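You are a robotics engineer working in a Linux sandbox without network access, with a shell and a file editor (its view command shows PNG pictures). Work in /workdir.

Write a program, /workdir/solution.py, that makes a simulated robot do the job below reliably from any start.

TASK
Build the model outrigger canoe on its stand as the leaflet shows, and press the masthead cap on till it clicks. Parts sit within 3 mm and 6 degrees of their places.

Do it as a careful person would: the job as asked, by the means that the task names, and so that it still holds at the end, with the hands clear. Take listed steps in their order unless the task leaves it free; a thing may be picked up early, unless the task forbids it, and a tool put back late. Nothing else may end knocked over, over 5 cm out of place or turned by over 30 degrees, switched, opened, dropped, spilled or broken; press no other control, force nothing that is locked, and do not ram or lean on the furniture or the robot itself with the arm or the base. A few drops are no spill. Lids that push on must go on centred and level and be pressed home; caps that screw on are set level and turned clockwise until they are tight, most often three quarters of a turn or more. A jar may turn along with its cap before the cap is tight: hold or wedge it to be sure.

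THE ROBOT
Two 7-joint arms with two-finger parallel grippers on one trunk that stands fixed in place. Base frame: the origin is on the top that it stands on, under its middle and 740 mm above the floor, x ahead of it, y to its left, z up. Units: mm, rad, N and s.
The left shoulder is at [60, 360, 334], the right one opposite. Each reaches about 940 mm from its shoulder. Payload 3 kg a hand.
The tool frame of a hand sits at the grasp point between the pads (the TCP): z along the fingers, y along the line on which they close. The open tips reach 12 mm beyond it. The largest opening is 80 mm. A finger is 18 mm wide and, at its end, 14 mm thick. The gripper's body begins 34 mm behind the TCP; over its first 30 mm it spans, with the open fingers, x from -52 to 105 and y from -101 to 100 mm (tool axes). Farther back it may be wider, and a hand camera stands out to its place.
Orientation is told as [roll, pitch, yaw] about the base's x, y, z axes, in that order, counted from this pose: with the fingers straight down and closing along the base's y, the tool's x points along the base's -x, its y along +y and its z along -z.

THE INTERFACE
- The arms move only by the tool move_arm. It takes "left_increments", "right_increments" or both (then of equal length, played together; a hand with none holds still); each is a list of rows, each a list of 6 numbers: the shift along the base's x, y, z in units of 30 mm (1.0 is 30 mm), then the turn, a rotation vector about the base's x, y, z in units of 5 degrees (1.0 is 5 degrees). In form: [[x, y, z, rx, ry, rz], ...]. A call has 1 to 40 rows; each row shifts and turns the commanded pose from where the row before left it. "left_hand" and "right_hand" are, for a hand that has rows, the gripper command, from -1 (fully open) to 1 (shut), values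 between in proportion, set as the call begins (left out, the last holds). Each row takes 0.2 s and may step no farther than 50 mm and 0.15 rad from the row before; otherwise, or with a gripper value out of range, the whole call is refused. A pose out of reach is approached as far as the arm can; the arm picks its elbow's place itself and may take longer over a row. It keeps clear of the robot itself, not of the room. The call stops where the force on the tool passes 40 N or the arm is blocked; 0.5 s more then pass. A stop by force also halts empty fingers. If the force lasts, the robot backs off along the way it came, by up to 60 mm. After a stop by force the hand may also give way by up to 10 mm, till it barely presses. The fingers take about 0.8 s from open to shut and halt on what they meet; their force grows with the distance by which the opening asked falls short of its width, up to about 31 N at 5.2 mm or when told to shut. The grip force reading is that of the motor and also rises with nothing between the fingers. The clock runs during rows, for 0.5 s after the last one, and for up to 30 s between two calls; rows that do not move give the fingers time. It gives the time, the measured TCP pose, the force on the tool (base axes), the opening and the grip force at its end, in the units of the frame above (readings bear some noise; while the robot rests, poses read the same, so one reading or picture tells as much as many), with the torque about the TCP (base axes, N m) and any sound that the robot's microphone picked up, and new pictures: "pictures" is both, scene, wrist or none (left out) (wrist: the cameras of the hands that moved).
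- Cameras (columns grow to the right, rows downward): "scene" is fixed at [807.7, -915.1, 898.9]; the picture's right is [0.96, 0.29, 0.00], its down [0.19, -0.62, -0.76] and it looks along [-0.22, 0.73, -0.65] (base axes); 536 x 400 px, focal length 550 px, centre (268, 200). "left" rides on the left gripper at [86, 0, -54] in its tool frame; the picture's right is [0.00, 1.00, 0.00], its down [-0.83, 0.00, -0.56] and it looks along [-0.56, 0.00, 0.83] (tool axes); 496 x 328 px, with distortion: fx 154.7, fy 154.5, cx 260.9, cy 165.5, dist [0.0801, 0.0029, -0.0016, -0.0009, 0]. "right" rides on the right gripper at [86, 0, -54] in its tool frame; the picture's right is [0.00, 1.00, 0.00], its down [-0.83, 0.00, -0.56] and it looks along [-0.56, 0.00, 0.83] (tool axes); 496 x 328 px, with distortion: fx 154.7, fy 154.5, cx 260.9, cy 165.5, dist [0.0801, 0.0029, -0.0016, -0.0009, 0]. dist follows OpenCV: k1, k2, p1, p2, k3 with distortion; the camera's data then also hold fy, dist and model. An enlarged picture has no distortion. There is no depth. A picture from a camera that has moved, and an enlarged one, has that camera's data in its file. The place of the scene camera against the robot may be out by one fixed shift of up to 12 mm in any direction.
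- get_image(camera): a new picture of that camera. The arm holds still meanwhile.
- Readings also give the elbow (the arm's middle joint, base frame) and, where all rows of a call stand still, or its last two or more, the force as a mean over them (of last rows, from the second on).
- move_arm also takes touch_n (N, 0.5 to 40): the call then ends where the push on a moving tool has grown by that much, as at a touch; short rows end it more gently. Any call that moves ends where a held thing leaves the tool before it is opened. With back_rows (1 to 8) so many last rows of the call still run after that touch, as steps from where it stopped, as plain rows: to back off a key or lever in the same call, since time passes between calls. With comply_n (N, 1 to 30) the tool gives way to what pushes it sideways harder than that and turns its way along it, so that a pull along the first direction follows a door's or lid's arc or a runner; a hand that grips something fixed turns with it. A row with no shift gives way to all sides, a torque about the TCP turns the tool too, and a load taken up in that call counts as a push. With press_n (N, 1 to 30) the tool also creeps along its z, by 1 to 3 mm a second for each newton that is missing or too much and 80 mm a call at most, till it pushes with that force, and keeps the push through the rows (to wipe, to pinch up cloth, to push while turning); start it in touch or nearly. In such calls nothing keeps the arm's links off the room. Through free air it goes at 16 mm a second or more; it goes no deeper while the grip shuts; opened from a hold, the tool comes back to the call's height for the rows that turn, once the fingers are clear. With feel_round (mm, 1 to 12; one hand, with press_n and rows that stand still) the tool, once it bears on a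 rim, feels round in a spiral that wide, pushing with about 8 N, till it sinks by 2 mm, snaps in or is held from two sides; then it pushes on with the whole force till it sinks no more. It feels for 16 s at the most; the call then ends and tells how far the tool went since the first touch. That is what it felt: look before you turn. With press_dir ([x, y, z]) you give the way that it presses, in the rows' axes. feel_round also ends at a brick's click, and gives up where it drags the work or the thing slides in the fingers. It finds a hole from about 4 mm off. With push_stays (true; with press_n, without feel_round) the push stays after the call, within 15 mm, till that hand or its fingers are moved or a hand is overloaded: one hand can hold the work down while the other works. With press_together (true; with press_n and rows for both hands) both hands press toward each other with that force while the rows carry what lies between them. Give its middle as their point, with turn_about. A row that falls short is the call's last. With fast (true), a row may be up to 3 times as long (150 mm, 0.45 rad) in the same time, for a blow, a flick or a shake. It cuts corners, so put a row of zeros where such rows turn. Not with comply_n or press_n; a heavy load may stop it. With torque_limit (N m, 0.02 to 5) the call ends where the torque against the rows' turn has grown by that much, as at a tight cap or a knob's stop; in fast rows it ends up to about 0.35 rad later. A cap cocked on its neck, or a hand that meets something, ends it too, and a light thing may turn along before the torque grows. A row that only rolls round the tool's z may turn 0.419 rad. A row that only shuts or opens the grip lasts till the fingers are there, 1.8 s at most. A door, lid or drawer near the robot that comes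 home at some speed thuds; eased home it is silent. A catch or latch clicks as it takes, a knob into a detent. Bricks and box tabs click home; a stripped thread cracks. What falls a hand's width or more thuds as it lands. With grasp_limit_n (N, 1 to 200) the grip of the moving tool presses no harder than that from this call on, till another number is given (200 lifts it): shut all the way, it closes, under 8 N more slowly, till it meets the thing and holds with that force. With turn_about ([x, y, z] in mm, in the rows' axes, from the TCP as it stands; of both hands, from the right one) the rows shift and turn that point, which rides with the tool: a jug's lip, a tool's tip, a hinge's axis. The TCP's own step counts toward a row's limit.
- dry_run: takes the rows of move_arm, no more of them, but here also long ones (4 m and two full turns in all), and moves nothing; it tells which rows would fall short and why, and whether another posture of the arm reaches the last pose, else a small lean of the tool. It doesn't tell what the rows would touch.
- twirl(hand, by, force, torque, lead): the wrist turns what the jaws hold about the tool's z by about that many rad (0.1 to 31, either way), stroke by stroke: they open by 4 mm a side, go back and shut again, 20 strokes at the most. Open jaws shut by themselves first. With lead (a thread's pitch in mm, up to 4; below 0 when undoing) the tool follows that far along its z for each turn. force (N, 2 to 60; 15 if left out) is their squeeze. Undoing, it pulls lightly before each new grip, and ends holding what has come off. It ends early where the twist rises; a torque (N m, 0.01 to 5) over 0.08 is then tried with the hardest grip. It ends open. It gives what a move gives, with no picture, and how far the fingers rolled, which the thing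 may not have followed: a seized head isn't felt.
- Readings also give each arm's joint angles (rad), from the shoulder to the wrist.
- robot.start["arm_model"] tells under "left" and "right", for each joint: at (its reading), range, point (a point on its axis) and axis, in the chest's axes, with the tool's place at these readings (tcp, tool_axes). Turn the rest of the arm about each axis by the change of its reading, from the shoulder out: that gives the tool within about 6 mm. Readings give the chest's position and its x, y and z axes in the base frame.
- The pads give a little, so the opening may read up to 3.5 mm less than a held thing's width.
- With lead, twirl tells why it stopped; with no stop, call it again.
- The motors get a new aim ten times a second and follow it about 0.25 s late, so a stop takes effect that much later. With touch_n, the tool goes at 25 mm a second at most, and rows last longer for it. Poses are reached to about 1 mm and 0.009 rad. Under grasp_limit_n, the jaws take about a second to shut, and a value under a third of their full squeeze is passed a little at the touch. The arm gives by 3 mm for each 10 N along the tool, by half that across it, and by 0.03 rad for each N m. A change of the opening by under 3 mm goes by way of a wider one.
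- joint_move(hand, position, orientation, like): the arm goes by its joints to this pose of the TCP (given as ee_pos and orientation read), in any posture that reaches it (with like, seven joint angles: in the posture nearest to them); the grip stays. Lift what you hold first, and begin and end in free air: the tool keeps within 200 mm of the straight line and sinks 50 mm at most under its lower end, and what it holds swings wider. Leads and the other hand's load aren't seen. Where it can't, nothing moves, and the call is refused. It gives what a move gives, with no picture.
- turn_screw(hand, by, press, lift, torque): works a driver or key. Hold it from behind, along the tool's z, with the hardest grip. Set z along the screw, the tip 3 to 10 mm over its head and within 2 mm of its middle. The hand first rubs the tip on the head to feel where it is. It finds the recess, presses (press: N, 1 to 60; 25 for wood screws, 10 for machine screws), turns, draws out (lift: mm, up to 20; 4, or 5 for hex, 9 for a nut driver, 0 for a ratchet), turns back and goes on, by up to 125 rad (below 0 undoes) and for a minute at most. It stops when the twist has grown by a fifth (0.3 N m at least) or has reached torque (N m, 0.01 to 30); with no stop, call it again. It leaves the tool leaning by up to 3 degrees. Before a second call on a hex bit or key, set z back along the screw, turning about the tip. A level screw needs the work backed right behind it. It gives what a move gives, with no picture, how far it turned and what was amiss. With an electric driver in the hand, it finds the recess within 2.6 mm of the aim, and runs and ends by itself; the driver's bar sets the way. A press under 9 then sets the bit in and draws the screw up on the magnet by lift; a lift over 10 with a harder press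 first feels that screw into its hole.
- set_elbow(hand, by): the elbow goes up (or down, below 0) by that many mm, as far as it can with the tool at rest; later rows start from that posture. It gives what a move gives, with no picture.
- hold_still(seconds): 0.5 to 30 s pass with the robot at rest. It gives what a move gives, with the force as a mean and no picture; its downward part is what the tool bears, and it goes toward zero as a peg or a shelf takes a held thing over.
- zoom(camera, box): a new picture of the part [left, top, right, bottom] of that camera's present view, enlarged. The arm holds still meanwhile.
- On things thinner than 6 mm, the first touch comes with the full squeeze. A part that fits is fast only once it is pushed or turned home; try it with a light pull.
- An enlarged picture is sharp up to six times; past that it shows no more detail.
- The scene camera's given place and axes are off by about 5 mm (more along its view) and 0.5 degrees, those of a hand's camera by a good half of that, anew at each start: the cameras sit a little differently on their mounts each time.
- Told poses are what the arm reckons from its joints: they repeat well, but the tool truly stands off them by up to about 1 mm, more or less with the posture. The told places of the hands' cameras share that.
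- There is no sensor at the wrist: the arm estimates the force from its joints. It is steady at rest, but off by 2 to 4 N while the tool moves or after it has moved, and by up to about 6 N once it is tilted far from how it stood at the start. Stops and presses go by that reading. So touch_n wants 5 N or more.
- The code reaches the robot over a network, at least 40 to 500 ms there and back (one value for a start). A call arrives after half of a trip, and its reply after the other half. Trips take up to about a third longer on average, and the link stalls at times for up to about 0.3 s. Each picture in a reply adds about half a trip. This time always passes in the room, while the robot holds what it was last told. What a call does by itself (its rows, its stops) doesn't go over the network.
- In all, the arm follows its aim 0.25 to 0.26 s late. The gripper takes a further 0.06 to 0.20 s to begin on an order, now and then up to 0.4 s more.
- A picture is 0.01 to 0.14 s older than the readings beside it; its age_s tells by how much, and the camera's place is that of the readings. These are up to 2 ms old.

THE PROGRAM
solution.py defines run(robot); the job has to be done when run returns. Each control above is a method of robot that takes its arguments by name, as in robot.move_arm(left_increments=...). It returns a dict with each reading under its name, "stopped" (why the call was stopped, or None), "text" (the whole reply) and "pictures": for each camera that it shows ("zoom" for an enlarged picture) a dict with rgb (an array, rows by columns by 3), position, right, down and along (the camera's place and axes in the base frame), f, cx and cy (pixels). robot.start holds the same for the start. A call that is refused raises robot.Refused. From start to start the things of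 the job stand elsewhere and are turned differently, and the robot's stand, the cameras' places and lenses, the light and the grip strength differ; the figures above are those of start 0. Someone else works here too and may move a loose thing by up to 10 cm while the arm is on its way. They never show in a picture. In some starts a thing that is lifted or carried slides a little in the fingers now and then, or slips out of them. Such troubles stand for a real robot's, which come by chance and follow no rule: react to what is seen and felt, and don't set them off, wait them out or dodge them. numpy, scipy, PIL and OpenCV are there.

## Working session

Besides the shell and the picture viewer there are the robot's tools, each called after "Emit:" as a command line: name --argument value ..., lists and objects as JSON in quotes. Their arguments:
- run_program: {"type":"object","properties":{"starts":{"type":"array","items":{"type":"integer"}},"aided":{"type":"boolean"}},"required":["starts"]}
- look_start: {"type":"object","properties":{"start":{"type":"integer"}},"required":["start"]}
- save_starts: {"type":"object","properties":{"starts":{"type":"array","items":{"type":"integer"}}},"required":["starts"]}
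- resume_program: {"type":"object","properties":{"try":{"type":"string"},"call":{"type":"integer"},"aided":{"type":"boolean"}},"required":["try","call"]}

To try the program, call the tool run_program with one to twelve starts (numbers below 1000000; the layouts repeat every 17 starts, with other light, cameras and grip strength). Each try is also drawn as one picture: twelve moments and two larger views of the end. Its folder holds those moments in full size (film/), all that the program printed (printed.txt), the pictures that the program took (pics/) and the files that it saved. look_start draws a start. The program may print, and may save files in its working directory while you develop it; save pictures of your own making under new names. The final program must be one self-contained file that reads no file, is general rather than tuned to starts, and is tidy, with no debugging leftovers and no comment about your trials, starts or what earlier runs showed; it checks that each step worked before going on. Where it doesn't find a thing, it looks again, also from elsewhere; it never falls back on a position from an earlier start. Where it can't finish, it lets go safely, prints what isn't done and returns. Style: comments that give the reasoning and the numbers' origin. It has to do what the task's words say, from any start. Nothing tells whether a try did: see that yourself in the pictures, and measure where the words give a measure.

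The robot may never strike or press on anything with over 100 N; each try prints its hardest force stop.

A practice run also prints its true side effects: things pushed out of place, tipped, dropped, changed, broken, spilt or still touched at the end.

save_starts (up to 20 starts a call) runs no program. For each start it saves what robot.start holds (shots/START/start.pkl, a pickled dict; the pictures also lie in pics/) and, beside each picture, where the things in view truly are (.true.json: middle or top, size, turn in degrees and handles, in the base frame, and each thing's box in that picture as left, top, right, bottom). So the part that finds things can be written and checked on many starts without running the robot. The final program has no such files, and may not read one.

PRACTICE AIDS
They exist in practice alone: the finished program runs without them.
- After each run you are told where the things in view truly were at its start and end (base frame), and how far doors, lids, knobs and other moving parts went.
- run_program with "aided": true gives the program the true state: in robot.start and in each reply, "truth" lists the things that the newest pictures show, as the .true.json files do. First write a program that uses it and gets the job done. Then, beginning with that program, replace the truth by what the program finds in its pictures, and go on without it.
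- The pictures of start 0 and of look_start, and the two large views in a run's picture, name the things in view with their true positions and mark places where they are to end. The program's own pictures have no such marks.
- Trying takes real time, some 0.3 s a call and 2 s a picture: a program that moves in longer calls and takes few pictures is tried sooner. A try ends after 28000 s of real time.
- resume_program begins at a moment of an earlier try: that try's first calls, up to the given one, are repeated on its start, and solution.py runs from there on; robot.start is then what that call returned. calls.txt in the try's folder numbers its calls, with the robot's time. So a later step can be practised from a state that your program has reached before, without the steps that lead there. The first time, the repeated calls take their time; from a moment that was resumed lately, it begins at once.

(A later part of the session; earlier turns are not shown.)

View /workdir/pics/a.png

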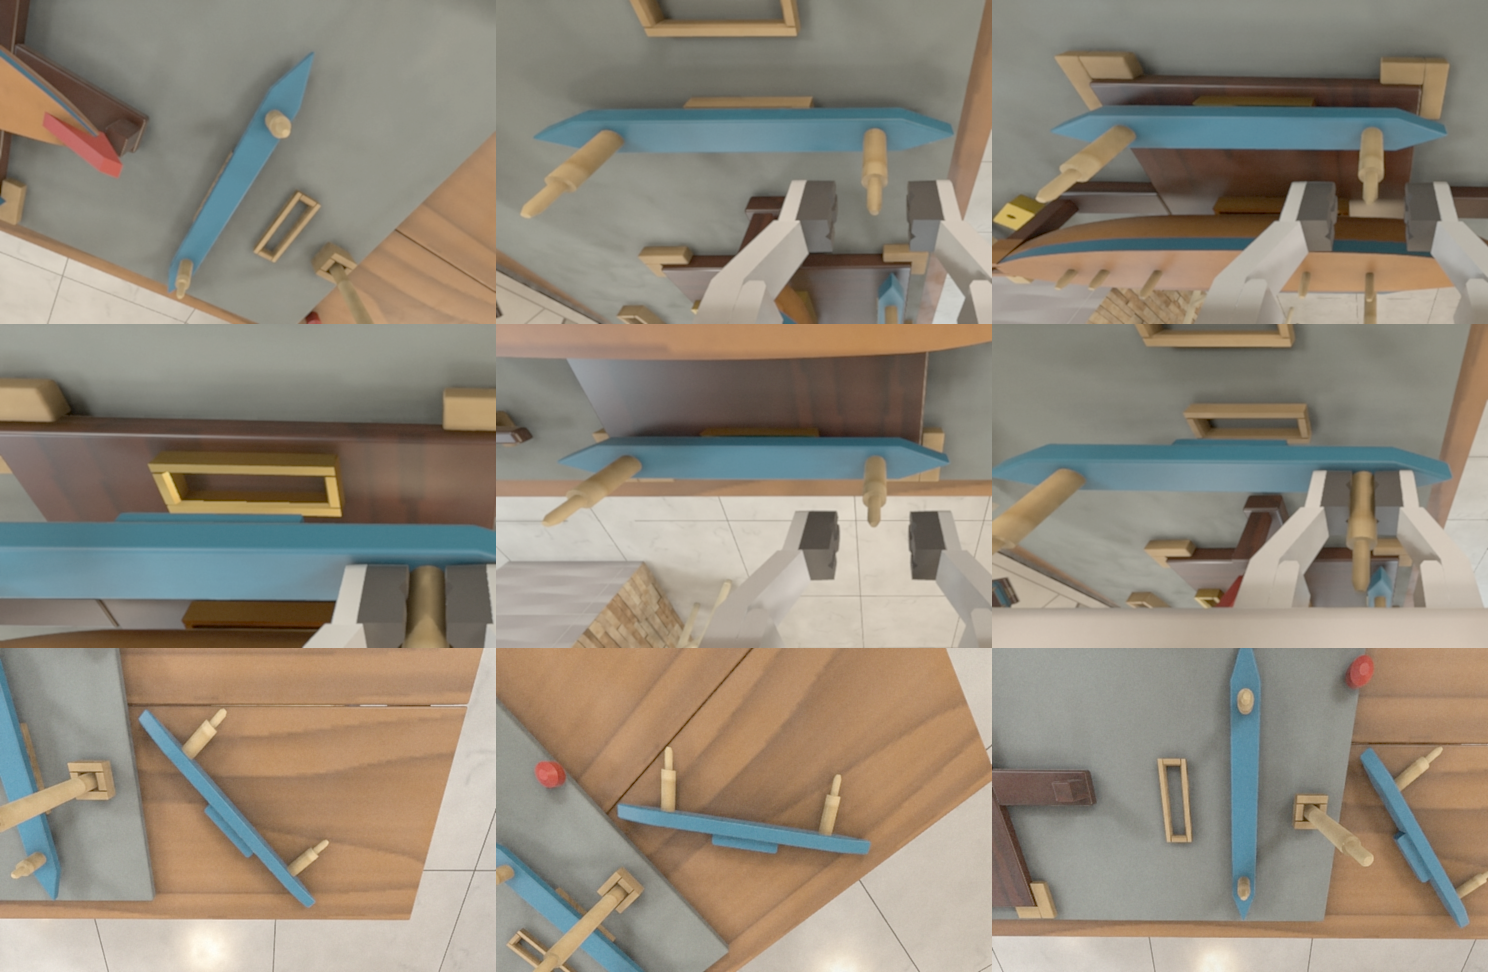

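```bash
cd /workdir && wc -l src/*.py dev/*.py && cat build.sh && cat dev/hooks.py && cat src/10_geometry.py src/20_kit.py
```

```text
   220 src/10_geometry.py
   141 src/20_kit.py
   119 src/22_parts.py
    40 src/25_colour.py
   273 src/30_vision.py
   170 src/35_search.py
    78 src/40_room.py
   117 src/45_chain.py
   103 src/50_arm.py
   119 src/55_plan.py
   225 src/60_bench.py
   244 src/70_build.py
    36 dev/ba.py
    43 dev/basic.py
    28 dev/col.py
    13 dev/colplot.py
  1866 dev/core.py
    16 dev/d10.py
    24 dev/dd.py
    12 dev/dv.py
     8 dev/ed.py
    18 dev/grid.py
    17 dev/hooks.py
    23 dev/ik.py
    15 dev/lay.py
    21 dev/ortho.py
     9 dev/sv.py
    10 dev/v8.py
    10 dev/v9.py
    27 dev/world.py
  4045 total
#!/bin/sh
# development build: with logging hooks
cd /workdir; cat dev/hooks.py src/*.py > dev/core.py; cp dev/core.py solution.py; python3 -c "import sys; sys.path.insert(0,'dev'); import core"
# development only: logging
import pickle, time, numpy as np
np.set_printoptions(suppress=True, precision=2, linewidth=200)
_LOG=[None]
def _f(a):
    if isinstance(a,(float,np.floating)): return f'{a:.2f}'
    if isinstance(a,(list,tuple)): return '['+' '.join(_f(x) for x in a)+']'
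    if isinstance(a,np.ndarray) and a.ndim==1: return '('+' '.join(f'{x:.1f}' if abs(x)>=10 else f'{x:.2f}' for x in a)+')'
    return str(a)
def log(*a):
    if _LOG[0] is None: _LOG[0]=open('log.txt','w')
    print(*[_f(x) for x in a],file=_LOG[0],flush=True)
def pack(v): return dict(rgb=v.rgb.astype('u1'),pose=v.pose,f=v.f,cx=v.centre[0]+.5,cy=v.centre[1]+.5,grey=v.grey,hands=[(2*(h.shape.solids[3].points[:,1].min()+.8),h.pose) for h in v.hands],station=id(v.station))
_N=[0]
def dump(tag,thing,views,bench):
    _N[0]+=1; T=bench.others(); log('   #',_N[0],tag)
    pickle.dump(dict(tag=tag,which=T.index(thing) if thing in T else -1,things=[(t.name,t.pose) for t in T],views=[pack(v) for v in views]),open(f'd{_N[0]:03d}.pkl','wb'))
import functools
import itertools

import cv2
import numpy as np
from scipy.optimize import least_squares
from scipy.spatial import ConvexHull
from scipy.spatial.transform import Rotation

# ----------------------------------------------------------------------------------------------
# Poses: 4 x 4 matrices in the base frame, lengths in mm, angles in degrees.
# ----------------------------------------------------------------------------------------------

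X, Y, Z = np.eye(3)


def unit(v):
    v = np.asarray(v, float)
    return v / np.maximum(np.linalg.norm(v, axis=-1, keepdims=True), 1e-12)


def turn(vector):
    """The rotation matrix of a rotation vector in degrees."""
    return Rotation.from_rotvec(vector, degrees=True).as_matrix()


def turn_of(matrix):
    return Rotation.from_matrix(matrix).as_rotvec(degrees=True)


def pose(position=(0, 0, 0), rotation=np.eye(3)):
    result = np.eye(4)
    result[:3, :3], result[:3, 3] = rotation, position
    return result


def upright(position, yaw=0.0):
    return pose(position, turn(yaw * Z))


def inverse(p):
    return pose(-p[:3, 3] @ p[:3, :3], p[:3, :3].T)


def apply(p, points):
    """Points as moved by a pose, or by each of a stack of poses."""
    offset = p[:3, 3] if p.ndim == 2 else p[:, None, :3, 3]
    return np.asarray(points, float) @ np.swapaxes(p[..., :3, :3], -1, -2) + offset


def shifted(p, by):
    return pose(p[:3, 3] + by, p[:3, :3])


def nudge(frame, six):
    """The motion that shifts by six[:3] along the axes of frame and turns by six[3:] about them."""
    return frame @ pose(six[:3], turn(six[3:])) @ inverse(frame)


def difference(a, b):
    """Where b stands as seen from a: three shifts and a rotation vector."""
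    d = inverse(a) @ b
    return np.r_[d[:3, 3], turn_of(d[:3, :3])]


def swing(a, b):
    """The shortest rotation that takes direction a to direction b."""
    return Rotation.align_vectors([b], [a])[0].as_matrix()


def angle(a, b):
    return np.degrees(np.arccos(np.clip(unit(a) @ unit(b), -1, 1)))


# ----------------------------------------------------------------------------------------------
# Shapes: unions of painted convex solids. They serve for seeing and for keeping clear alike.
# ----------------------------------------------------------------------------------------------

def box(x, y, z, bevel=0.0):
    """Corners of a box. A single number stands for a span that is centred on zero."""
    spans = [(-s / 2, s / 2) if np.isscalar(s) else sorted(s) for s in (x, y, z)]
    corners = np.array(list(itertools.product(*spans)), float)
    if not bevel:
        return corners
    inward = -bevel * np.sign(corners - corners.mean(0))
    return np.vstack([corners + inward * (1 - axis) for axis in np.eye(3)])


def lathe(profile, at=(0, 0), sides=24):
    """Points of a round body about an upright axis, from (diameter, height) pairs."""
    a = np.arange(sides) * 2 * np.pi / sides
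    return np.vstack([np.c_[at[0] + d / 2 * np.cos(a), at[1] + d / 2 * np.sin(a), np.full(sides, z)]
                      for d, z in profile])


def plate(outline, y):
    """Points of a plate with an (x, z) outline that spans y."""
    return np.array([(x, side, z) for x, z in outline for side in y], float)


def fence(at, inner, wall, z):
    """The four bars round a rectangular slot."""
    (x, y), (a, b) = at, np.divide(inner, 2)
    return ([box((x - a - wall, x + a + wall), (y + s * b, y + s * (b + wall)), z) for s in (-1, 1)]
            + [box((x + s * a, x + s * (a + wall)), (y - b, y + b), z) for s in (-1, 1)])


def bore(diameter, x, z):
    """Both mouths of an upright round hole, each as (outline, outward normal)."""
    return [(lathe([(diameter, height)], (x, 0)), way * Z) for height, way in zip(z, (-1, 1))]


def mortise(side, z):
    corners = np.array([(1, 1, 0), (-1, 1, 0), (-1, -1, 0), (1, -1, 0)]) * side / 2
    return [(corners + height * Z, way * Z) for height, way in zip(z, (-1, 1))]


class Solid:
    def __init__(self, paint, points):
        hull = ConvexHull(points)
        _, first, face = np.unique(hull.equations.round(4) + 0.0, axis=0, return_index=True,
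                                   return_inverse=True)
        self.paint, self.points, self.planes = paint, points, hull.equations[first]
        self.triangles, self.normals = points[hull.simplices], hull.equations[:, :3]
        self.volume, self.centre = hull.volume, points[hull.vertices].mean(0)
        self.middle = (points.min(0) + points.max(0)) / 2
        self.radius = np.linalg.norm(points - self.middle, axis=1).max()
        self.edges = [(*points[np.delete(hull.simplices[i], k)], self.normals[i], self.normals[j])
                      for i, row in enumerate(hull.neighbors) for k, j in enumerate(row)
                      if i < j and face[i] != face[j]]

    def outside(self, points):
        """How far points lie outside the nearest face (below zero: inside)."""
        return (points @ self.planes[:, :3].T + self.planes[:, 3]).max(1)

    def cast(self, origin, rays):
        """Distance along each ray to the solid (inf: a miss), and the normal there."""
        height = self.planes[:, :3] @ origin + self.planes[:, 3]
        slope = rays @ self.planes[:, :3].T + 1e-12
        t = -height / slope
        entries = np.where(slope < 0, t, -np.inf)
        near, far = entries.max(1), np.where(slope > 0, t, np.inf).min(1)
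        return np.where((near < far) & (near > 0), near, np.inf), self.planes[entries.argmax(1), :3]


class Shape:
    def __init__(self, solids, mouths=()):
        self.solids = [Solid(paint, points) for paint, points in solids]
        edges = [edge for s in self.solids for edge in s.edges]
        paints = [s.paint for s in self.solids for _ in s.edges]
        outer = len(edges)
        for outline, normal in mouths:
            for a, b in zip(outline, np.roll(outline, 1, 0)):
                edges.append((a, b, normal, unit(outline.mean(0) - (a + b) / 2)))
                paints.append(self.solids[0].paint)
        self.edges, self.edge_paint = np.array(edges), np.array(paints)
        self.is_mouth = np.arange(len(edges)) >= outer
        # Facets that meet at under 50 degrees are bevels or stand for a round surface.
        self.is_crease = (self.edges[:, 2] * self.edges[:, 3]).sum(1) < np.cos(np.radians(50))
        points = np.vstack([s.points for s in self.solids])
        self.corners = points[ConvexHull(points).vertices]
        self.middle = (points.min(0) + points.max(0)) / 2
        self.radius = np.linalg.norm(points - self.middle, axis=1).max()
        self.centre_of_mass = np.average([s.centre for s in self.solids], 0,
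                                         [s.volume for s in self.solids])

    @functools.lru_cache(maxsize=None)
    def skin(self, count):
        """About so many points strewn evenly over the surface, with their normals and paints."""
        random = np.random.default_rng(0)
        triangles = np.vstack([s.triangles for s in self.solids])
        normals = np.vstack([s.normals for s in self.solids])
        paints = np.array([s.paint for s in self.solids for _ in s.normals])
        areas = np.linalg.norm(np.cross(*(triangles[:, k] - triangles[:, 0] for k in (1, 2))), axis=1)
        pick = np.searchsorted(np.cumsum(areas) / areas.sum(), (np.arange(count) + 0.5) / count)
        points = (random.dirichlet((1, 1, 1), count)[..., None] * triangles[pick]).sum(1)
        bare = np.all([s.outside(points + 0.05 * normals[pick]) > 0 for s in self.solids], 0)
        return points[bare], normals[pick][bare], paints[pick][bare]

    def touches(self, points, margin):
        for solid in self.solids:
            low, high = solid.points.min(0) - margin, solid.points.max(0) + margin
            if (solid.outside(points[((points > low) & (points < high)).all(1)]) < margin).any():
                return True
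        return False


class Thing:
    """A shape at a place. Its pose is None as long as it has not been found."""

    def __init__(self, name, shape, where=None):
        self.name, self.shape, self.pose = name, shape, where

    @property
    def middle(self):
        return apply(self.pose, self.shape.middle)

    @property
    def corners(self):
        return apply(self.pose, self.shape.corners)


def cast(things, origin, rays):
    """What rays meet first: distance, paint (-1: nothing), normal, and the index of the thing."""
    depth, normal = np.full(len(rays), np.inf), np.zeros((len(rays), 3))
    paint, which = np.full(len(rays), -1), np.full(len(rays), -1)
    for index, thing in enumerate(things):
        start, local = apply(inverse(thing.pose), origin), rays @ thing.pose[:3, :3]
        for solid in thing.shape.solids:
            to = solid.middle - start
            near = np.flatnonzero(to @ to - (local @ to) ** 2 < solid.radius ** 2)
            if len(near):
                t, n = solid.cast(start, local[near])
                first = t < depth[near]
                hit = near[first]
                depth[hit], normal[hit] = t[first], n[first] @ thing.pose[:3, :3].T
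                paint[hit], which[hit] = solid.paint, index
    return depth, paint, normal, which


# ----------------------------------------------------------------------------------------------
# The kit. All sizes were measured in enlarged pictures of the parts. A part's x runs along its
# length (toward the bow, where it has one) and its z points up as it sits in the model.
# ----------------------------------------------------------------------------------------------

GREY, PINE, DARK, BRASS, TEAK, BLUE, RED, YELLOW, CREAM, ROBOT = range(10)
BOARD_TOP = 12.0
DECK = 44.0         # over the bottom of the keel; the shoulders of the floats' posts are level with it


def keel(length):
    return np.vstack([box(length, 12, (1.2, 11)), box(length - 2.4, 9.6, (0, 1.2))])


def peg(x, foot, top):
    return lathe([(5.2, foot), (5.2, top - 2.5), (2.8, top)], (x, 0))


def board_shape():
    pine = fence((-120, -60), (12.8, 80.8), 4, (12, 20))                # hull's cradle
    for y in (225, 280):                                                # floats' cradles
        pine += fence((65, y), (50.8, 12.8), 4, (12, 20))
    pine += fence((70, 332), (11, 11), 5, (12, 32))                     # mast's cup
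    pine += [box((x - 3.5, x + 3.5), (-317, -238), (12, 19)) for x in (16, 124)]    # booms' rails
    pine += [box((120, 140), (y - 3, y + 3), (12, 19)) for y in (-185, -150)]       # tiller's rails
    pine += [box((-137, -123), (-267, -253), (12, 48))]                             # rudder's rest
    pine += [box((-130 + 3.5 * s, -130 + 7 * s), (-280, -267), (12, 48)) for s in (-1, 1)]
    for s, t in itertools.product((-1, 1), repeat=2):                   # corners round the stand
        pine += [box((55 + 75 * s, 55 + 109 * s), (85.6 * t, 97.6 * t), (12, 20)),
                 box((55 + 97 * s, 55 + 109 * s), (63.6 * t, 85.6 * t), (12, 20))]
    post = [lathe([(11, 12), (11, 112)], (-115, 245)),
            lathe([(5.4, 112), (5.4, 129), (3, 132)], (-115, 245))]
    return Shape([(GREY, box(340, 720, (0, BOARD_TOP)))] + [(GREY, p) for p in post]
                 + [(PINE, p) for p in pine])


def leaflet_shape():
    return Shape([(CREAM, plate([(0, 0), (-3, 0), (-137, 263), (-134, 265)], (-210, 210))),
                  (CREAM, box((-193, -3), 360, (0, 2)))])


def stand_shape():
    """The origin is on top of the plate, in the middle of the hull's slot."""
    dark = [box(170, 193, (-12, 0), 1), box(320, 24, (-12, 0), 1)]
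    dark += [box((146 * s, 156 * s), 10, (0, 30), 0.5) for s in (-1, 1)]
    brass = fence((0, 0), (80.8, 12.8), 4, (0, 8))
    for y in (-80, 80):
        brass += fence((0, y), (50.8, 12.8), 4, (0, 8))
    return Shape([(DARK, p) for p in dark] + [(BRASS, p) for p in brass])


def hull_shape():
    # Stations along the hull: x, half of the beam, depth under the deck.
    stations = [(-146, 6, 17.5), (-130, 12.3, 25), (-115, 16.6, 28.7), (-100, 19.3, 31.3),
                (-80, 21.5, 33), (-50, 22.7, 34), (0, 23, 34), (50, 22.4, 33.7), (80, 20.4, 32.4),
                (100, 17.3, 30.1), (115, 14, 26.9), (130, 9.8, 22), (140, 6.4, 16), (148, 3, 10)]
    section = [(1, 0), (0.985, 0.22), (0.9, 0.5), (0.7, 0.78), (0.25, 1)]
    body = np.array([(x, s * half * w, DECK - depth * d) for x, half, depth in stations
                     for w, d in section for s in (-1, 1)])
    stripe = np.array([(x * 0.999, s * (half * w + 0.1), DECK - 0.1 - depth * d)
                       for x, half, depth in stations for w, d in section[:2] for s in (-1, 1)])
    pegs = [(-108, 9), (-90, 9), (-60, 13), (-8, 12), (24, 12), (60, 13)]
    prow = plate([(125, 44), (158, 60), (165.7, 58), (147.5, 33), (145.5, 34)], (-3.5, 3.5))
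    return Shape([(TEAK, body), (TEAK, keel(80)), (BLUE, stripe), (RED, prow)]
                 + [(TEAK, p) for p in fence((-153, 0), (8.4, 8.4), 2.8, (30, DECK))]
                 + [(PINE, peg(x, DECK, DECK + height)) for x, height in pegs])


def float_shape():
    body = np.array([(x * s, y * t, z) for x, y, z in
                     [(98, 0.5, 20), (98, 0.5, 14), (73, 10, 20), (73, 10, 10)]
                     for s in (-1, 1) for t in (-1, 1)], float)
    return Shape([(BLUE, body), (BLUE, keel(50))]
                 + [(PINE, lathe([(10, 20), (10, DECK)], (x, 0))) for x in (-60, 60)]
                 + [(PINE, peg(x, DECK, 57)) for x in (-60, 60)])


def boom_shape():
    return Shape([(PINE, box(188, 14, (0, 9)))],
                 [m for x in (-80, 0, 80) for m in bore(6, x, (0, 9))])


def seat_shape():
    return Shape([(YELLOW, box(32, 34, (0, 9)))], bore(6, -9, (0, 9)) + bore(6, 9, (0, 9)))


def block_shape():
    return Shape([(DARK, box(48, 32, (0, 18)))],
                 bore(6.2, -16, (0, 18)) + bore(10.8, 0, (0, 18)) + bore(6.2, 16, (0, 18)))


def rudder_shape():
    """The origin is where the square pin leaves the head."""
    pin = np.vstack([box(6, 6, (-11.8, 0)), box(4.4, 4.4, (-13, -11.8))])
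    tenon = np.vstack([box(6, 6, (20, 34.5)), box(1.2, 1.2, (34.5, 38))])
    blade = plate([(-9.6, 0), (-9.6, -33), (-36, -33), (-36, -14), (-18, 3.7)], (-3, 3))
    return Shape([(TEAK, box((-18, 6), 12, (0, 20))), (TEAK, pin), (TEAK, tenon), (RED, blade)])


def tiller_shape():
    return Shape([(DARK, box(22, 13, (0, 13))), (DARK, box((11, 48), 8, (0, 8), 1.2))],
                 mortise(7, (0, 13)))


def mast_shape():
    return Shape([(PINE, lathe([(7.5, 0), (10, 1.5), (10, 37), (9, 135)])),
                  (PINE, lathe([(5.6, 135), (5.6, 160), (3.4, 162)]))])


def sail_shape():
    """The origin is at the lower mouth of the collar; yard and cloth hang on its port side."""
    tack, peak = np.array([103, 11, -72]), np.array([-108, 11, 92])
    yard = lathe([(6, 0), (6, np.linalg.norm(peak - tack))], sides=16) @ swing(Z, peak - tack).T
    cloth = plate([(94, -67), (-100, 83), (-97, -87)], (10.4, 11.6))
    return Shape([(DARK, box(17.5, 17, (0, 16))), (DARK, yard + tack), (CREAM, cloth)],
                 bore(6.6, 0, (0, 16)))


def cap_shape():
    return Shape([(RED, lathe([(15, 0), (15, 13), (6, 18)], sides=32))], bore(8, 0, (0,)))


def finger_boxes(gap):
    """Spans (x, y, z) of the fingers in the tool frame: tip, slanted middle (two steps), root."""
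    return [((-wide, wide), sorted((s * (gap / 2 + inner), s * (gap / 2 + outer))), z)
            for s in (-1, 1)
            for wide, inner, outer, z in [(9, 0, 14.5, (-6, 12)), (10, 8.5, 21, (-14, -6)),
                                          (10.5, 11, 26.5, (-36, -14))]]


@functools.lru_cache(maxsize=None)
def fingers_shape(gap):
    """The fingers and the palm as they hide things from a camera, a little oversize."""
    spans = finger_boxes(gap) + [((-19, 19), (-102, 102), (-50, -34))]
    return Shape([(ROBOT, box(*[(low - 0.8, high + 0.8) for low, high in span])) for span in spans])


BOARD, STAND, LEAFLET = board_shape(), stand_shape(), leaflet_shape()
STAND_ON_BOARD = upright((55, 0, 24), 90)       # between the four corner pieces
```

```bash
cd /workdir && cat src/22_parts.py src/70_build.py
```

```text
# ----------------------------------------------------------------------------------------------
# Parts: how each can be gripped, how it can lie, and how it goes into the model.
# ----------------------------------------------------------------------------------------------

PAD_SIDE = 18.0     # the pads are square
PAD_MIDDLE = 3.0    # so far beyond the TCP, since the tips reach 12 mm beyond it


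def turns_about(*axes, centre=(0, 0, 0)):
    """No turn at all, and half turns about these axes."""
    return [np.eye(4)] + [nudge(pose(centre), np.r_[0, 0, 0, 180 * axis]) for axis in axes]


ROUND = [upright((0, 0, 0), yaw) for yaw in range(0, 360, 30)]


class Kind:
    """What equal parts have in common.

    paint   the colour to look for
    twins   the turns after which the part is the same as before
    sites   where it can be gripped: (closing axis, box between the pads, extra cost)
    keys    the points that have to meet a peg, hole or slot
    depth   how far it goes down from there to its seat
    homes   its places in the holders of the board, in the board's frame"""

    def __init__(self, name, shape, paint, twins, sites, keys, depth, homes=()):
        self.name, self.shape, self.paint, self.twins = name, shape, paint, np.array(twins)
        self.sites, self.keys, self.depth, self.homes = sites, np.array(keys, float), depth, homes
        self.is_round = twins is ROUND

    def twin_of(self, where, near):
        """Of the poses in which a part is the same as at where, the one turned most like near."""
        if self.is_round:
            return pose(where[:3, 3], swing(near[:3, 2], where[:3, 2]) @ near[:3, :3])
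        return max(where @ self.twins, key=lambda p: np.sum(p[:3, :3] * near[:3, :3]))

    def grips(self):
        """Tool poses in the part's frame, with the widths between the pads and their costs."""
        ticks = (np.arange(9) - 4) * PAD_SIDE / 9
        pad = np.array([(x, 0, z) for x in ticks for z in ticks])
        poses, widths, costs = [], [], []
        for axis, corners, extra in self.sites:
            middle, size = corners.mean(0), np.ptp(corners, axis=0)
            # A pad may overhang a small face, so that the fingertips keep off what lies below.
            spans = [[0] if closing else np.linspace(-s / 2, s / 2, 9) if s > 40
                     else np.arange(-s / 2 - 4, s / 2 + 5.1, 1.5 if s < 25 else 4)
                     for closing, s in zip(axis, size)]
            spots = np.array(list(itertools.product(*spans)))
            lever = np.linalg.norm(np.cross(middle + spots - self.shape.centre_of_mass, Z), axis=1)
            for side, pitch in itertools.product((axis, -axis), np.arange(0, 360, 7.5)):
                axes = turn(pitch * axis) @ np.array([np.cross(side, -Z), side, -Z]).T
                inside = np.clip((size / 2 - np.abs(spots[:, None] + pad @ axes.T)) / 2 + 0.5, 0, 1)
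                area = inside.prod(2).mean(1) * PAD_SIDE ** 2
                share = area / np.minimum(size, PAD_SIDE)[axis == 0].prod()
                for k in np.flatnonzero(share > 0.35):
                    poses.append(pose(middle + spots[k] - PAD_MIDDLE * axes[:, 2], axes))
                    widths.append(size @ axis)
                    costs.append(extra + 3 * (1 - min(share[k], 1)) ** 2 + lever[k] / 60)
        return np.array(poses), np.array(widths), np.array(costs)

    def rests(self):
        """The rotations in which it lies still on level ground, the most upright one first."""
        hull = Solid(self.paint, self.shape.corners)
        normals, centre = hull.planes[:, :3], self.shape.centre_of_mass
        heights = -(normals @ centre + hull.planes[:, 3])
        # Nothing stays balanced with its weight higher up than the hull has on its keel.
        stable = (hull.outside(centre + heights[:, None] * normals) < 1e-3) & (heights < 33)
        downs = []
        for down in normals[stable][np.argsort(heights[stable].round(1) + normals[stable, 2] / 50)]:
            if all(angle(self.twins[:, :3, :3] @ down, other).min() > 20 for other in downs):
                downs.append(down)
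        return [swing(down, -Z) for down in sorted(downs, key=lambda down: down[2])]


HULL = Kind("hull", hull_shape(), TEAK, turns_about(),
            [(Y, box(90, 46, (35, DECK)), 0), (X, box((-10.6, 26.6), 4, (45, 53.5)), 1.5)],
            [(-40, 0, 0), (40, 0, 0)], 8, [upright((-120, -60, BOARD_TOP), 90)])
FLOAT = Kind("float", float_shape(), BLUE, turns_about(Z),
             [(Y, box(90, 20, (10, 20)), 0), (X, box((55, 65), 4, (21, DECK)), 0.7),
              (Y, box((58, 62), 10, (21, DECK)), 1)],
             [(-25, 0, 0), (25, 0, 0)], 8, [upright((65, y, BOARD_TOP)) for y in (225, 280)])
BOOM = Kind("boom", boom_shape(), PINE, turns_about(Z, X, Y, centre=4.5 * Z),
            [(Y, box(90, 14, (0, 9)), 0), (Z, box(90, 14, (0, 9)), 0)],
            [(-80, 0, 0), (80, 0, 0)], 13, [upright((70, y, 19)) for y in (-255, -305)])
SEAT = Kind("seat", seat_shape(), YELLOW, turns_about(Z, X, Y, centre=4.5 * Z),
            [(axis, box(32, 34, (0, 9)), 0) for axis in (X, Y)], [(-9, 0, 0), (9, 0, 0)], 9)
BLOCK = Kind("mast block", block_shape(), DARK, turns_about(Z, X, Y, centre=9 * Z),
             [(axis, box(48, 32, (0, 18)), 0) for axis in (X, Y)], [(-16, 0, 0), (16, 0, 0)], 12)
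RUDDER = Kind("rudder", rudder_shape(), RED, turns_about(),
              [(Y, box((-18, 6), 12, (2, 20)), 0), (X, box((-18, 6), 12, (5, 20)), 0.7)],
              [(-3, 0, -13), (3, 0, -13)], 13, [upright((-130, -260, 48), 90)])
TILLER = Kind("tiller", tiller_shape(), DARK, turns_about(),
              [(Y, box(22, 13, (0, 13)), 0), (X, box((-11, 48), 6, (1, 7)), 0.7)],
              [(-3, 0, 0), (3, 0, 0)], 18, [upright((130, -178, 19), 90)])
MAST = Kind("mast", mast_shape(), PINE, ROUND, [(Y, box(4, 9.2, (101, 135)), 0)],
            [(0, 0, 0)], 18, [upright((70, 332, BOARD_TOP))])
# On its post the sail hangs 4 degrees out of level.
SAIL = Kind("sail", sail_shape(), CREAM, turns_about(),
            [(X, box(17.5, 17, (0, 16)), 0), (Y, box(8, (-8.5, 14), (4, 12)), 1)],
            [(0, 0, 0)], 27, [upright((-115, 245, 112.5), 90) @ pose(rotation=turn((-2, -4, 0)))])
CAP = Kind("cap", cap_shape(), RED, ROUND, [(Y, box(4, 15, (0, 13)), 0)], [(0, 0, 0)], 10)


class Part(Thing):
    def __init__(self, kind):
        super().__init__(kind.name, kind.shape)
        self.kind = kind
        self.views = []         # the close pictures that its pose was taken from
        self.place = None       # its Place, once it is in the model

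    def offset_from(self, where):
        """How far the part is from a pose, in mm and in degrees."""
        off = difference(self.kind.twin_of(where, self.pose), self.pose)
        return np.linalg.norm(off[:3]), np.linalg.norm(off[3:])


# ----------------------------------------------------------------------------------------------
# Building.
# ----------------------------------------------------------------------------------------------

class Place:
    """Where a part belongs: on the parts in some other places, or on the stand."""

    def __init__(self, step, kind, bearers, position, yaw=0):
        self.step, self.kind, self.bearers = step, kind, bearers
        self.on_bearer = upright(position, yaw)
        self.part = None


def leaflet_places():
    """The steps as the leaflet numbers them; its step 1 is the stand, which is set up already."""
    hull = Place(2, HULL, [], (0, 0, 0))
    floats = [Place(3, FLOAT, [], (0, y, 0)) for y in (-80, 80)]
    booms = [Place(4, BOOM, [hull, *floats], (x, 0, DECK), 90) for x in (60, -60)]
    seat, block = Place(5, SEAT, [hull], (-99, 0, DECK)), Place(5, BLOCK, [hull], (8, 0, DECK))
    rudder = Place(6, RUDDER, [hull], (-153, 0, DECK))
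    tiller = Place(7, TILLER, [rudder], (0, 0, 20))
    mast = Place(8, MAST, [block], (0, 0, 0))
    sail = Place(9, SAIL, [mast], (0, 0, 135))
    cap = Place(10, CAP, [mast, sail], (0, 0, 162 - CAP.depth))
    return [hull, *floats, *booms, seat, block, rudder, tiller, mast, sail, cap]


class Carry:
    """One part, from the moment the hand comes for it until the hand has let go."""

    def __init__(self, bench, part, plan):
        self.bench, self.part, self.plan, self.arm = bench, part, plan, plan.arm
        self.held = None        # the part's pose in the tool frame

    def step(self, path, **options):
        """Moves with the part. Gives why the move was stopped; raises Trouble if the part is lost."""
        stopped = self.arm.move(path, **options)
        self.part.pose = self.arm.tool @ self.held
        if self.arm.gap < self.plan.width - 4:
            self.held = None
            raise Trouble(f"the {self.part.name} has slipped out of the fingers")
        return stopped

    def trim(self, tool):
        """Friction leaves the arm up to 1 mm off its aim, so it aims off by as much."""
        for _ in range(2):
            self.arm.settle()
            off = difference(self.arm.tool, tool)
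            if np.abs(off).max() < 0.35:
                break
            self.arm.move([self.arm.aim @ pose(off[:3], turn(off[3:]))] * 2)

    def pick(self):
        arm, part, plan, bench = self.arm, self.part, self.plan, self.bench
        part.pose = plan.origin
        if not bench.go(arm, backed(part.pose @ plan.grip), plan.pick_gap):
            raise Trouble(f"there is no way to the {part.name}")
        view = arm.look(around(part.corners, 6))
        fit = Fit([part], [view], bench.others(), slack(part.shape, 1))
        fit.undo()
        log("ready", fit.score, fit.count, fit.change)
        if fit.score < SEEN - 0.1 or np.abs(fit.change[:3]).max() > 4:
            dump("ready", part, [view], bench)
            raise Trouble(f"the {part.name} is no longer where it was")
        Fit([part], part.views + [view], bench.others(), slack(part.shape, 1), search=False)
        part.pose = part.kind.twin_of(part.pose, plan.origin)
        dump("ready", part, [view], bench)
        grasp = part.pose @ plan.grip
        stopped = arm.move(line(arm.aim, backed(grasp, 20), 5) + line(backed(grasp, 20), grasp, 3),
                           touch_n=12)
        if stopped and np.linalg.norm(difference(grasp, arm.tool)[:3]) > 2:
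            raise Trouble(f"the fingers met something on their way to the {part.name}")
        self.trim(grasp)
        arm.move([arm.aim] * 4, gap=0)
        log("gripped", arm.gap, plan.width, difference(grasp, arm.tool), arm.force, stopped)
        if not -3.5 < arm.gap - plan.width < 2:     # the pads give by up to 3.5 mm
            arm.open(plan.pick_gap)
            raise Trouble(f"the fingers shut to {arm.gap:.0f} mm on the {part.name}")
        # The pads centre and square the part; along them it stays as it lay.
        off = difference(grasp, arm.tool) * (1, 0, 1, 0, 1, 0)
        self.held = inverse(plan.grip @ pose(off[:3], turn(off[3:])))
        if self.step(line(arm.aim, shifted(arm.aim, 24 * Z), 4)):
            raise Trouble(f"the {part.name} does not come free")
        self.look_at_part()

    def look_at_part(self):
        """Measures how the part sits in the hand: it may have slid or swung between the pads."""
        arm, part = self.arm, self.part
        arm.settle()
        part.pose = arm.tool @ self.held
        views = [arm.look(around(part.corners, 5))]
        if part.kind in (MAST, SAIL):       # their keys are small beside the whole
            views.append(arm.look(around(apply(part.pose, part.kind.keys), 25)))
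        for mm in (1, 4):
            spread = (mm, 0.4, mm, 0.7, 2.5 * mm, 0.7 * mm)
            fit = Fit([part], views, self.bench.others(), spread, arm.tool @ pose(PAD_MIDDLE * Z))
            log("in hand", part.name, mm, fit.score, fit.count, fit.change, np.sqrt(np.diag(fit.covariance)))
            if fit.score > SEEN:
                break
            fit.undo()
        dump("hand", part, views, self.bench)
        self.held = inverse(arm.tool) @ part.pose

    def tool_for(self, goal):
        """The tool pose that brings the part to the planned twin of goal."""
        goal = self.part.kind.twin_of(goal, self.plan.goal)
        return goal @ inverse(self.held)

    def bring_over(self, goal, height):
        arm = self.arm
        hover = shifted(self.tool_for(goal), height * Z)
        way = route(arm.chain, arm.joints, arm.aim, hover, Relief(self.bench.others(self.part)),
                    laden_skin(self.part.shape, self.held))
        if way is None:
            raise Trouble(f"there is no way to carry the {self.part.name}")
        up, across, _ = way
        stopped = self.step(line(arm.aim, up[-1], 20) + up[-1:] * 2 + across + across[-1:] * 2)
        if stopped:
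            raise Trouble(f"carrying the {self.part.name} was stopped: {stopped}")

    def let_go(self):
        self.arm.open(self.plan.width + PLAYS[-1])
        self.held = None
        self.arm.move(line(self.arm.aim, backed(self.arm.aim), 5), gap=self.plan.put_gap)


class Builder(Bench):
    def __init__(self, robot):
        super().__init__(robot)
        self.places = leaflet_places()

    def bearers(self, place):
        return [bearer.part for bearer in place.bearers] or [self.stand]

    def goal(self, place):
        """The pose of a seated part, from where its bearers are seen to be."""
        first = self.bearers(place)[0]
        base = first.kind.twin_of(first.pose, self.stand.pose) if place.bearers else first.pose
        goal = base @ place.on_bearer
        if place.kind is BOOM:      # it has to meet the floats' pins too: share out the misfit
            pins = [goal[:3, 3]] + [apply(FLOAT.twin_of(part.pose, base), place.on_bearer[:3, 3])
                                    for part in self.bearers(place)[1:]]
            goal = pose(np.average(pins, 0, (2, 1, 1)), swing(goal[:3, 0], pins[2] - pins[1]) @ goal[:3, :3])
        return goal

    def look_at_bearers(self, carry, place):
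        arm, bearers = carry.arm, self.bearers(place)
        keys = apply(self.goal(place), place.kind.keys + place.kind.depth * Z)
        view = arm.look(around(keys, {HULL: 110, FLOAT: 50, SEAT: 35, BLOCK: 35}.get(place.kind, 22)))
        if bearers[0].name == MAST.name:    # the mast rocks about its foot
            frame, spread = bearers[0].pose, (0.1, 0.1, 0.2, 0.6, 0.6, 1)
        else:
            frame, spread = pose(keys.mean(0)), (1, 1, 0.2, 0.1, 0.1, 0.4)
        fit = Fit(bearers, [view], self.others(), spread, frame)
        log("bearers", fit.score, fit.count, fit.change, np.sqrt(np.diag(fit.covariance)))
        dump("mate", bearers[0], [view], self)
        if fit.score < 0.5:
            fit.undo()
        return fit.score >= 0.5

    def insert(self, carry, place):
        arm, part, depth = carry.arm, carry.part, place.kind.depth
        carry.bring_over(self.goal(place), depth + 14)
        if (arm.aim - self.tool_at(carry, place))[2, 3] > depth + 20:
            carry.look_at_part()
            carry.step(line(arm.aim, shifted(self.tool_at(carry, place), (depth + 14) * Z), 10))
        for attempt in range(3):
            carry.look_at_part()
            self.look_at_bearers(carry, place)
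            seat = self.tool_at(carry, place)
            mouth = shifted(seat, (depth + 2) * Z)
            carry.step(line(arm.aim, mouth, 4))
            carry.trim(mouth)
            log("mouth", difference(mouth, arm.tool), (arm.aim - arm.tool)[:3, 3], arm.force)
            stopped = carry.step(line(arm.aim, shifted(arm.aim, -(depth + 5) * Z), 1.5), touch_n=12)
            short = (arm.tool - seat)[2, 3]
            log("down", short, difference(seat, arm.tool), arm.force, stopped, arm.reply.get("sound"))
            if part.kind is CAP:
                for k in range(8):
                    stopped = carry.step(line(arm.aim, shifted(arm.aim, -1.5 * Z), 0.75))
                    log("cap", (arm.tool - seat)[2, 3], arm.force, stopped, {k: v for k, v in arm.reply.items() if "sound" in k or "click" in str(v) and k != "text"})
                    if abs(arm.force[2]) > 28 or stopped:
                        break
                carry.look_at_part()
                return
            if short < 1.5:
                carry.step([shifted(arm.tool, 0.3 * Z)])
                return
            carry.step(line(arm.aim, shifted(seat, (depth + 12) * Z), 4))
        raise Trouble(f"the {part.name} does not go into its place")

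    def tool_at(self, carry, place):
        return carry.tool_for(self.goal(place))

    def fit_part(self, part, places):
        self.locate(part)
        twins = part.kind.twins
        goals = np.concatenate([self.goal(place) @ twins for place in places])
        for arm in self.by_nearness(part.middle):
            plan = Plan(arm, part, goals, self.others(part))
            if plan.found:
                break
        else:
            raise Trouble(f"no grip on the {part.name} suits its place")
        place = places[plan.goal_index // len(twins)]
        self.carry = carry = Carry(self, part, plan)
        carry.pick()
        self.insert(carry, place)
        carry.let_go()
        part.pose = part.kind.twin_of(self.goal(place), part.pose)
        view = arm.look(around(part.corners, 8))
        if part.kind is MAST:
            fit = Fit([part], [view], self.others(), (0.2, 0.2, 0.2, 1.5, 1.5, 0.1), part.pose)
        else:
            fit = Fit([part], [view], self.others(), slack(part.shape, 1))
        log("placed", part.name, fit.score, fit.change, part.offset_from(self.goal(place)))
        dump("placed", part, [view], self)
        if part.kind is not MAST:
            fit.undo()
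        place.part, part.place = part, place

    def build(self):
        for step, kind in dict.fromkeys((p.step, p.kind) for p in self.places):
            for part in sorted([p for p in self.parts if p.kind is kind], key=lambda p: p.pose[2, 2] if p.pose is not None else 0):
                for attempt in range(3):
                    log("=====", part.name, self.arms[0].reply["clock"], self.arms[1].reply["clock"])
                    try:
                        self.fit_part(part, [p for p in self.places if p.kind is kind and not p.part])
                        break
                    except Trouble as trouble:
                        print(trouble)
                        log("TROUBLE", trouble)
                        if self.carry.held is not None:
                            return
                else:
                    return


def run(robot):
    builder = Builder(robot)
    builder.survey()
    builder.build()
    for arm in builder.arms:
        builder.park(arm)
```

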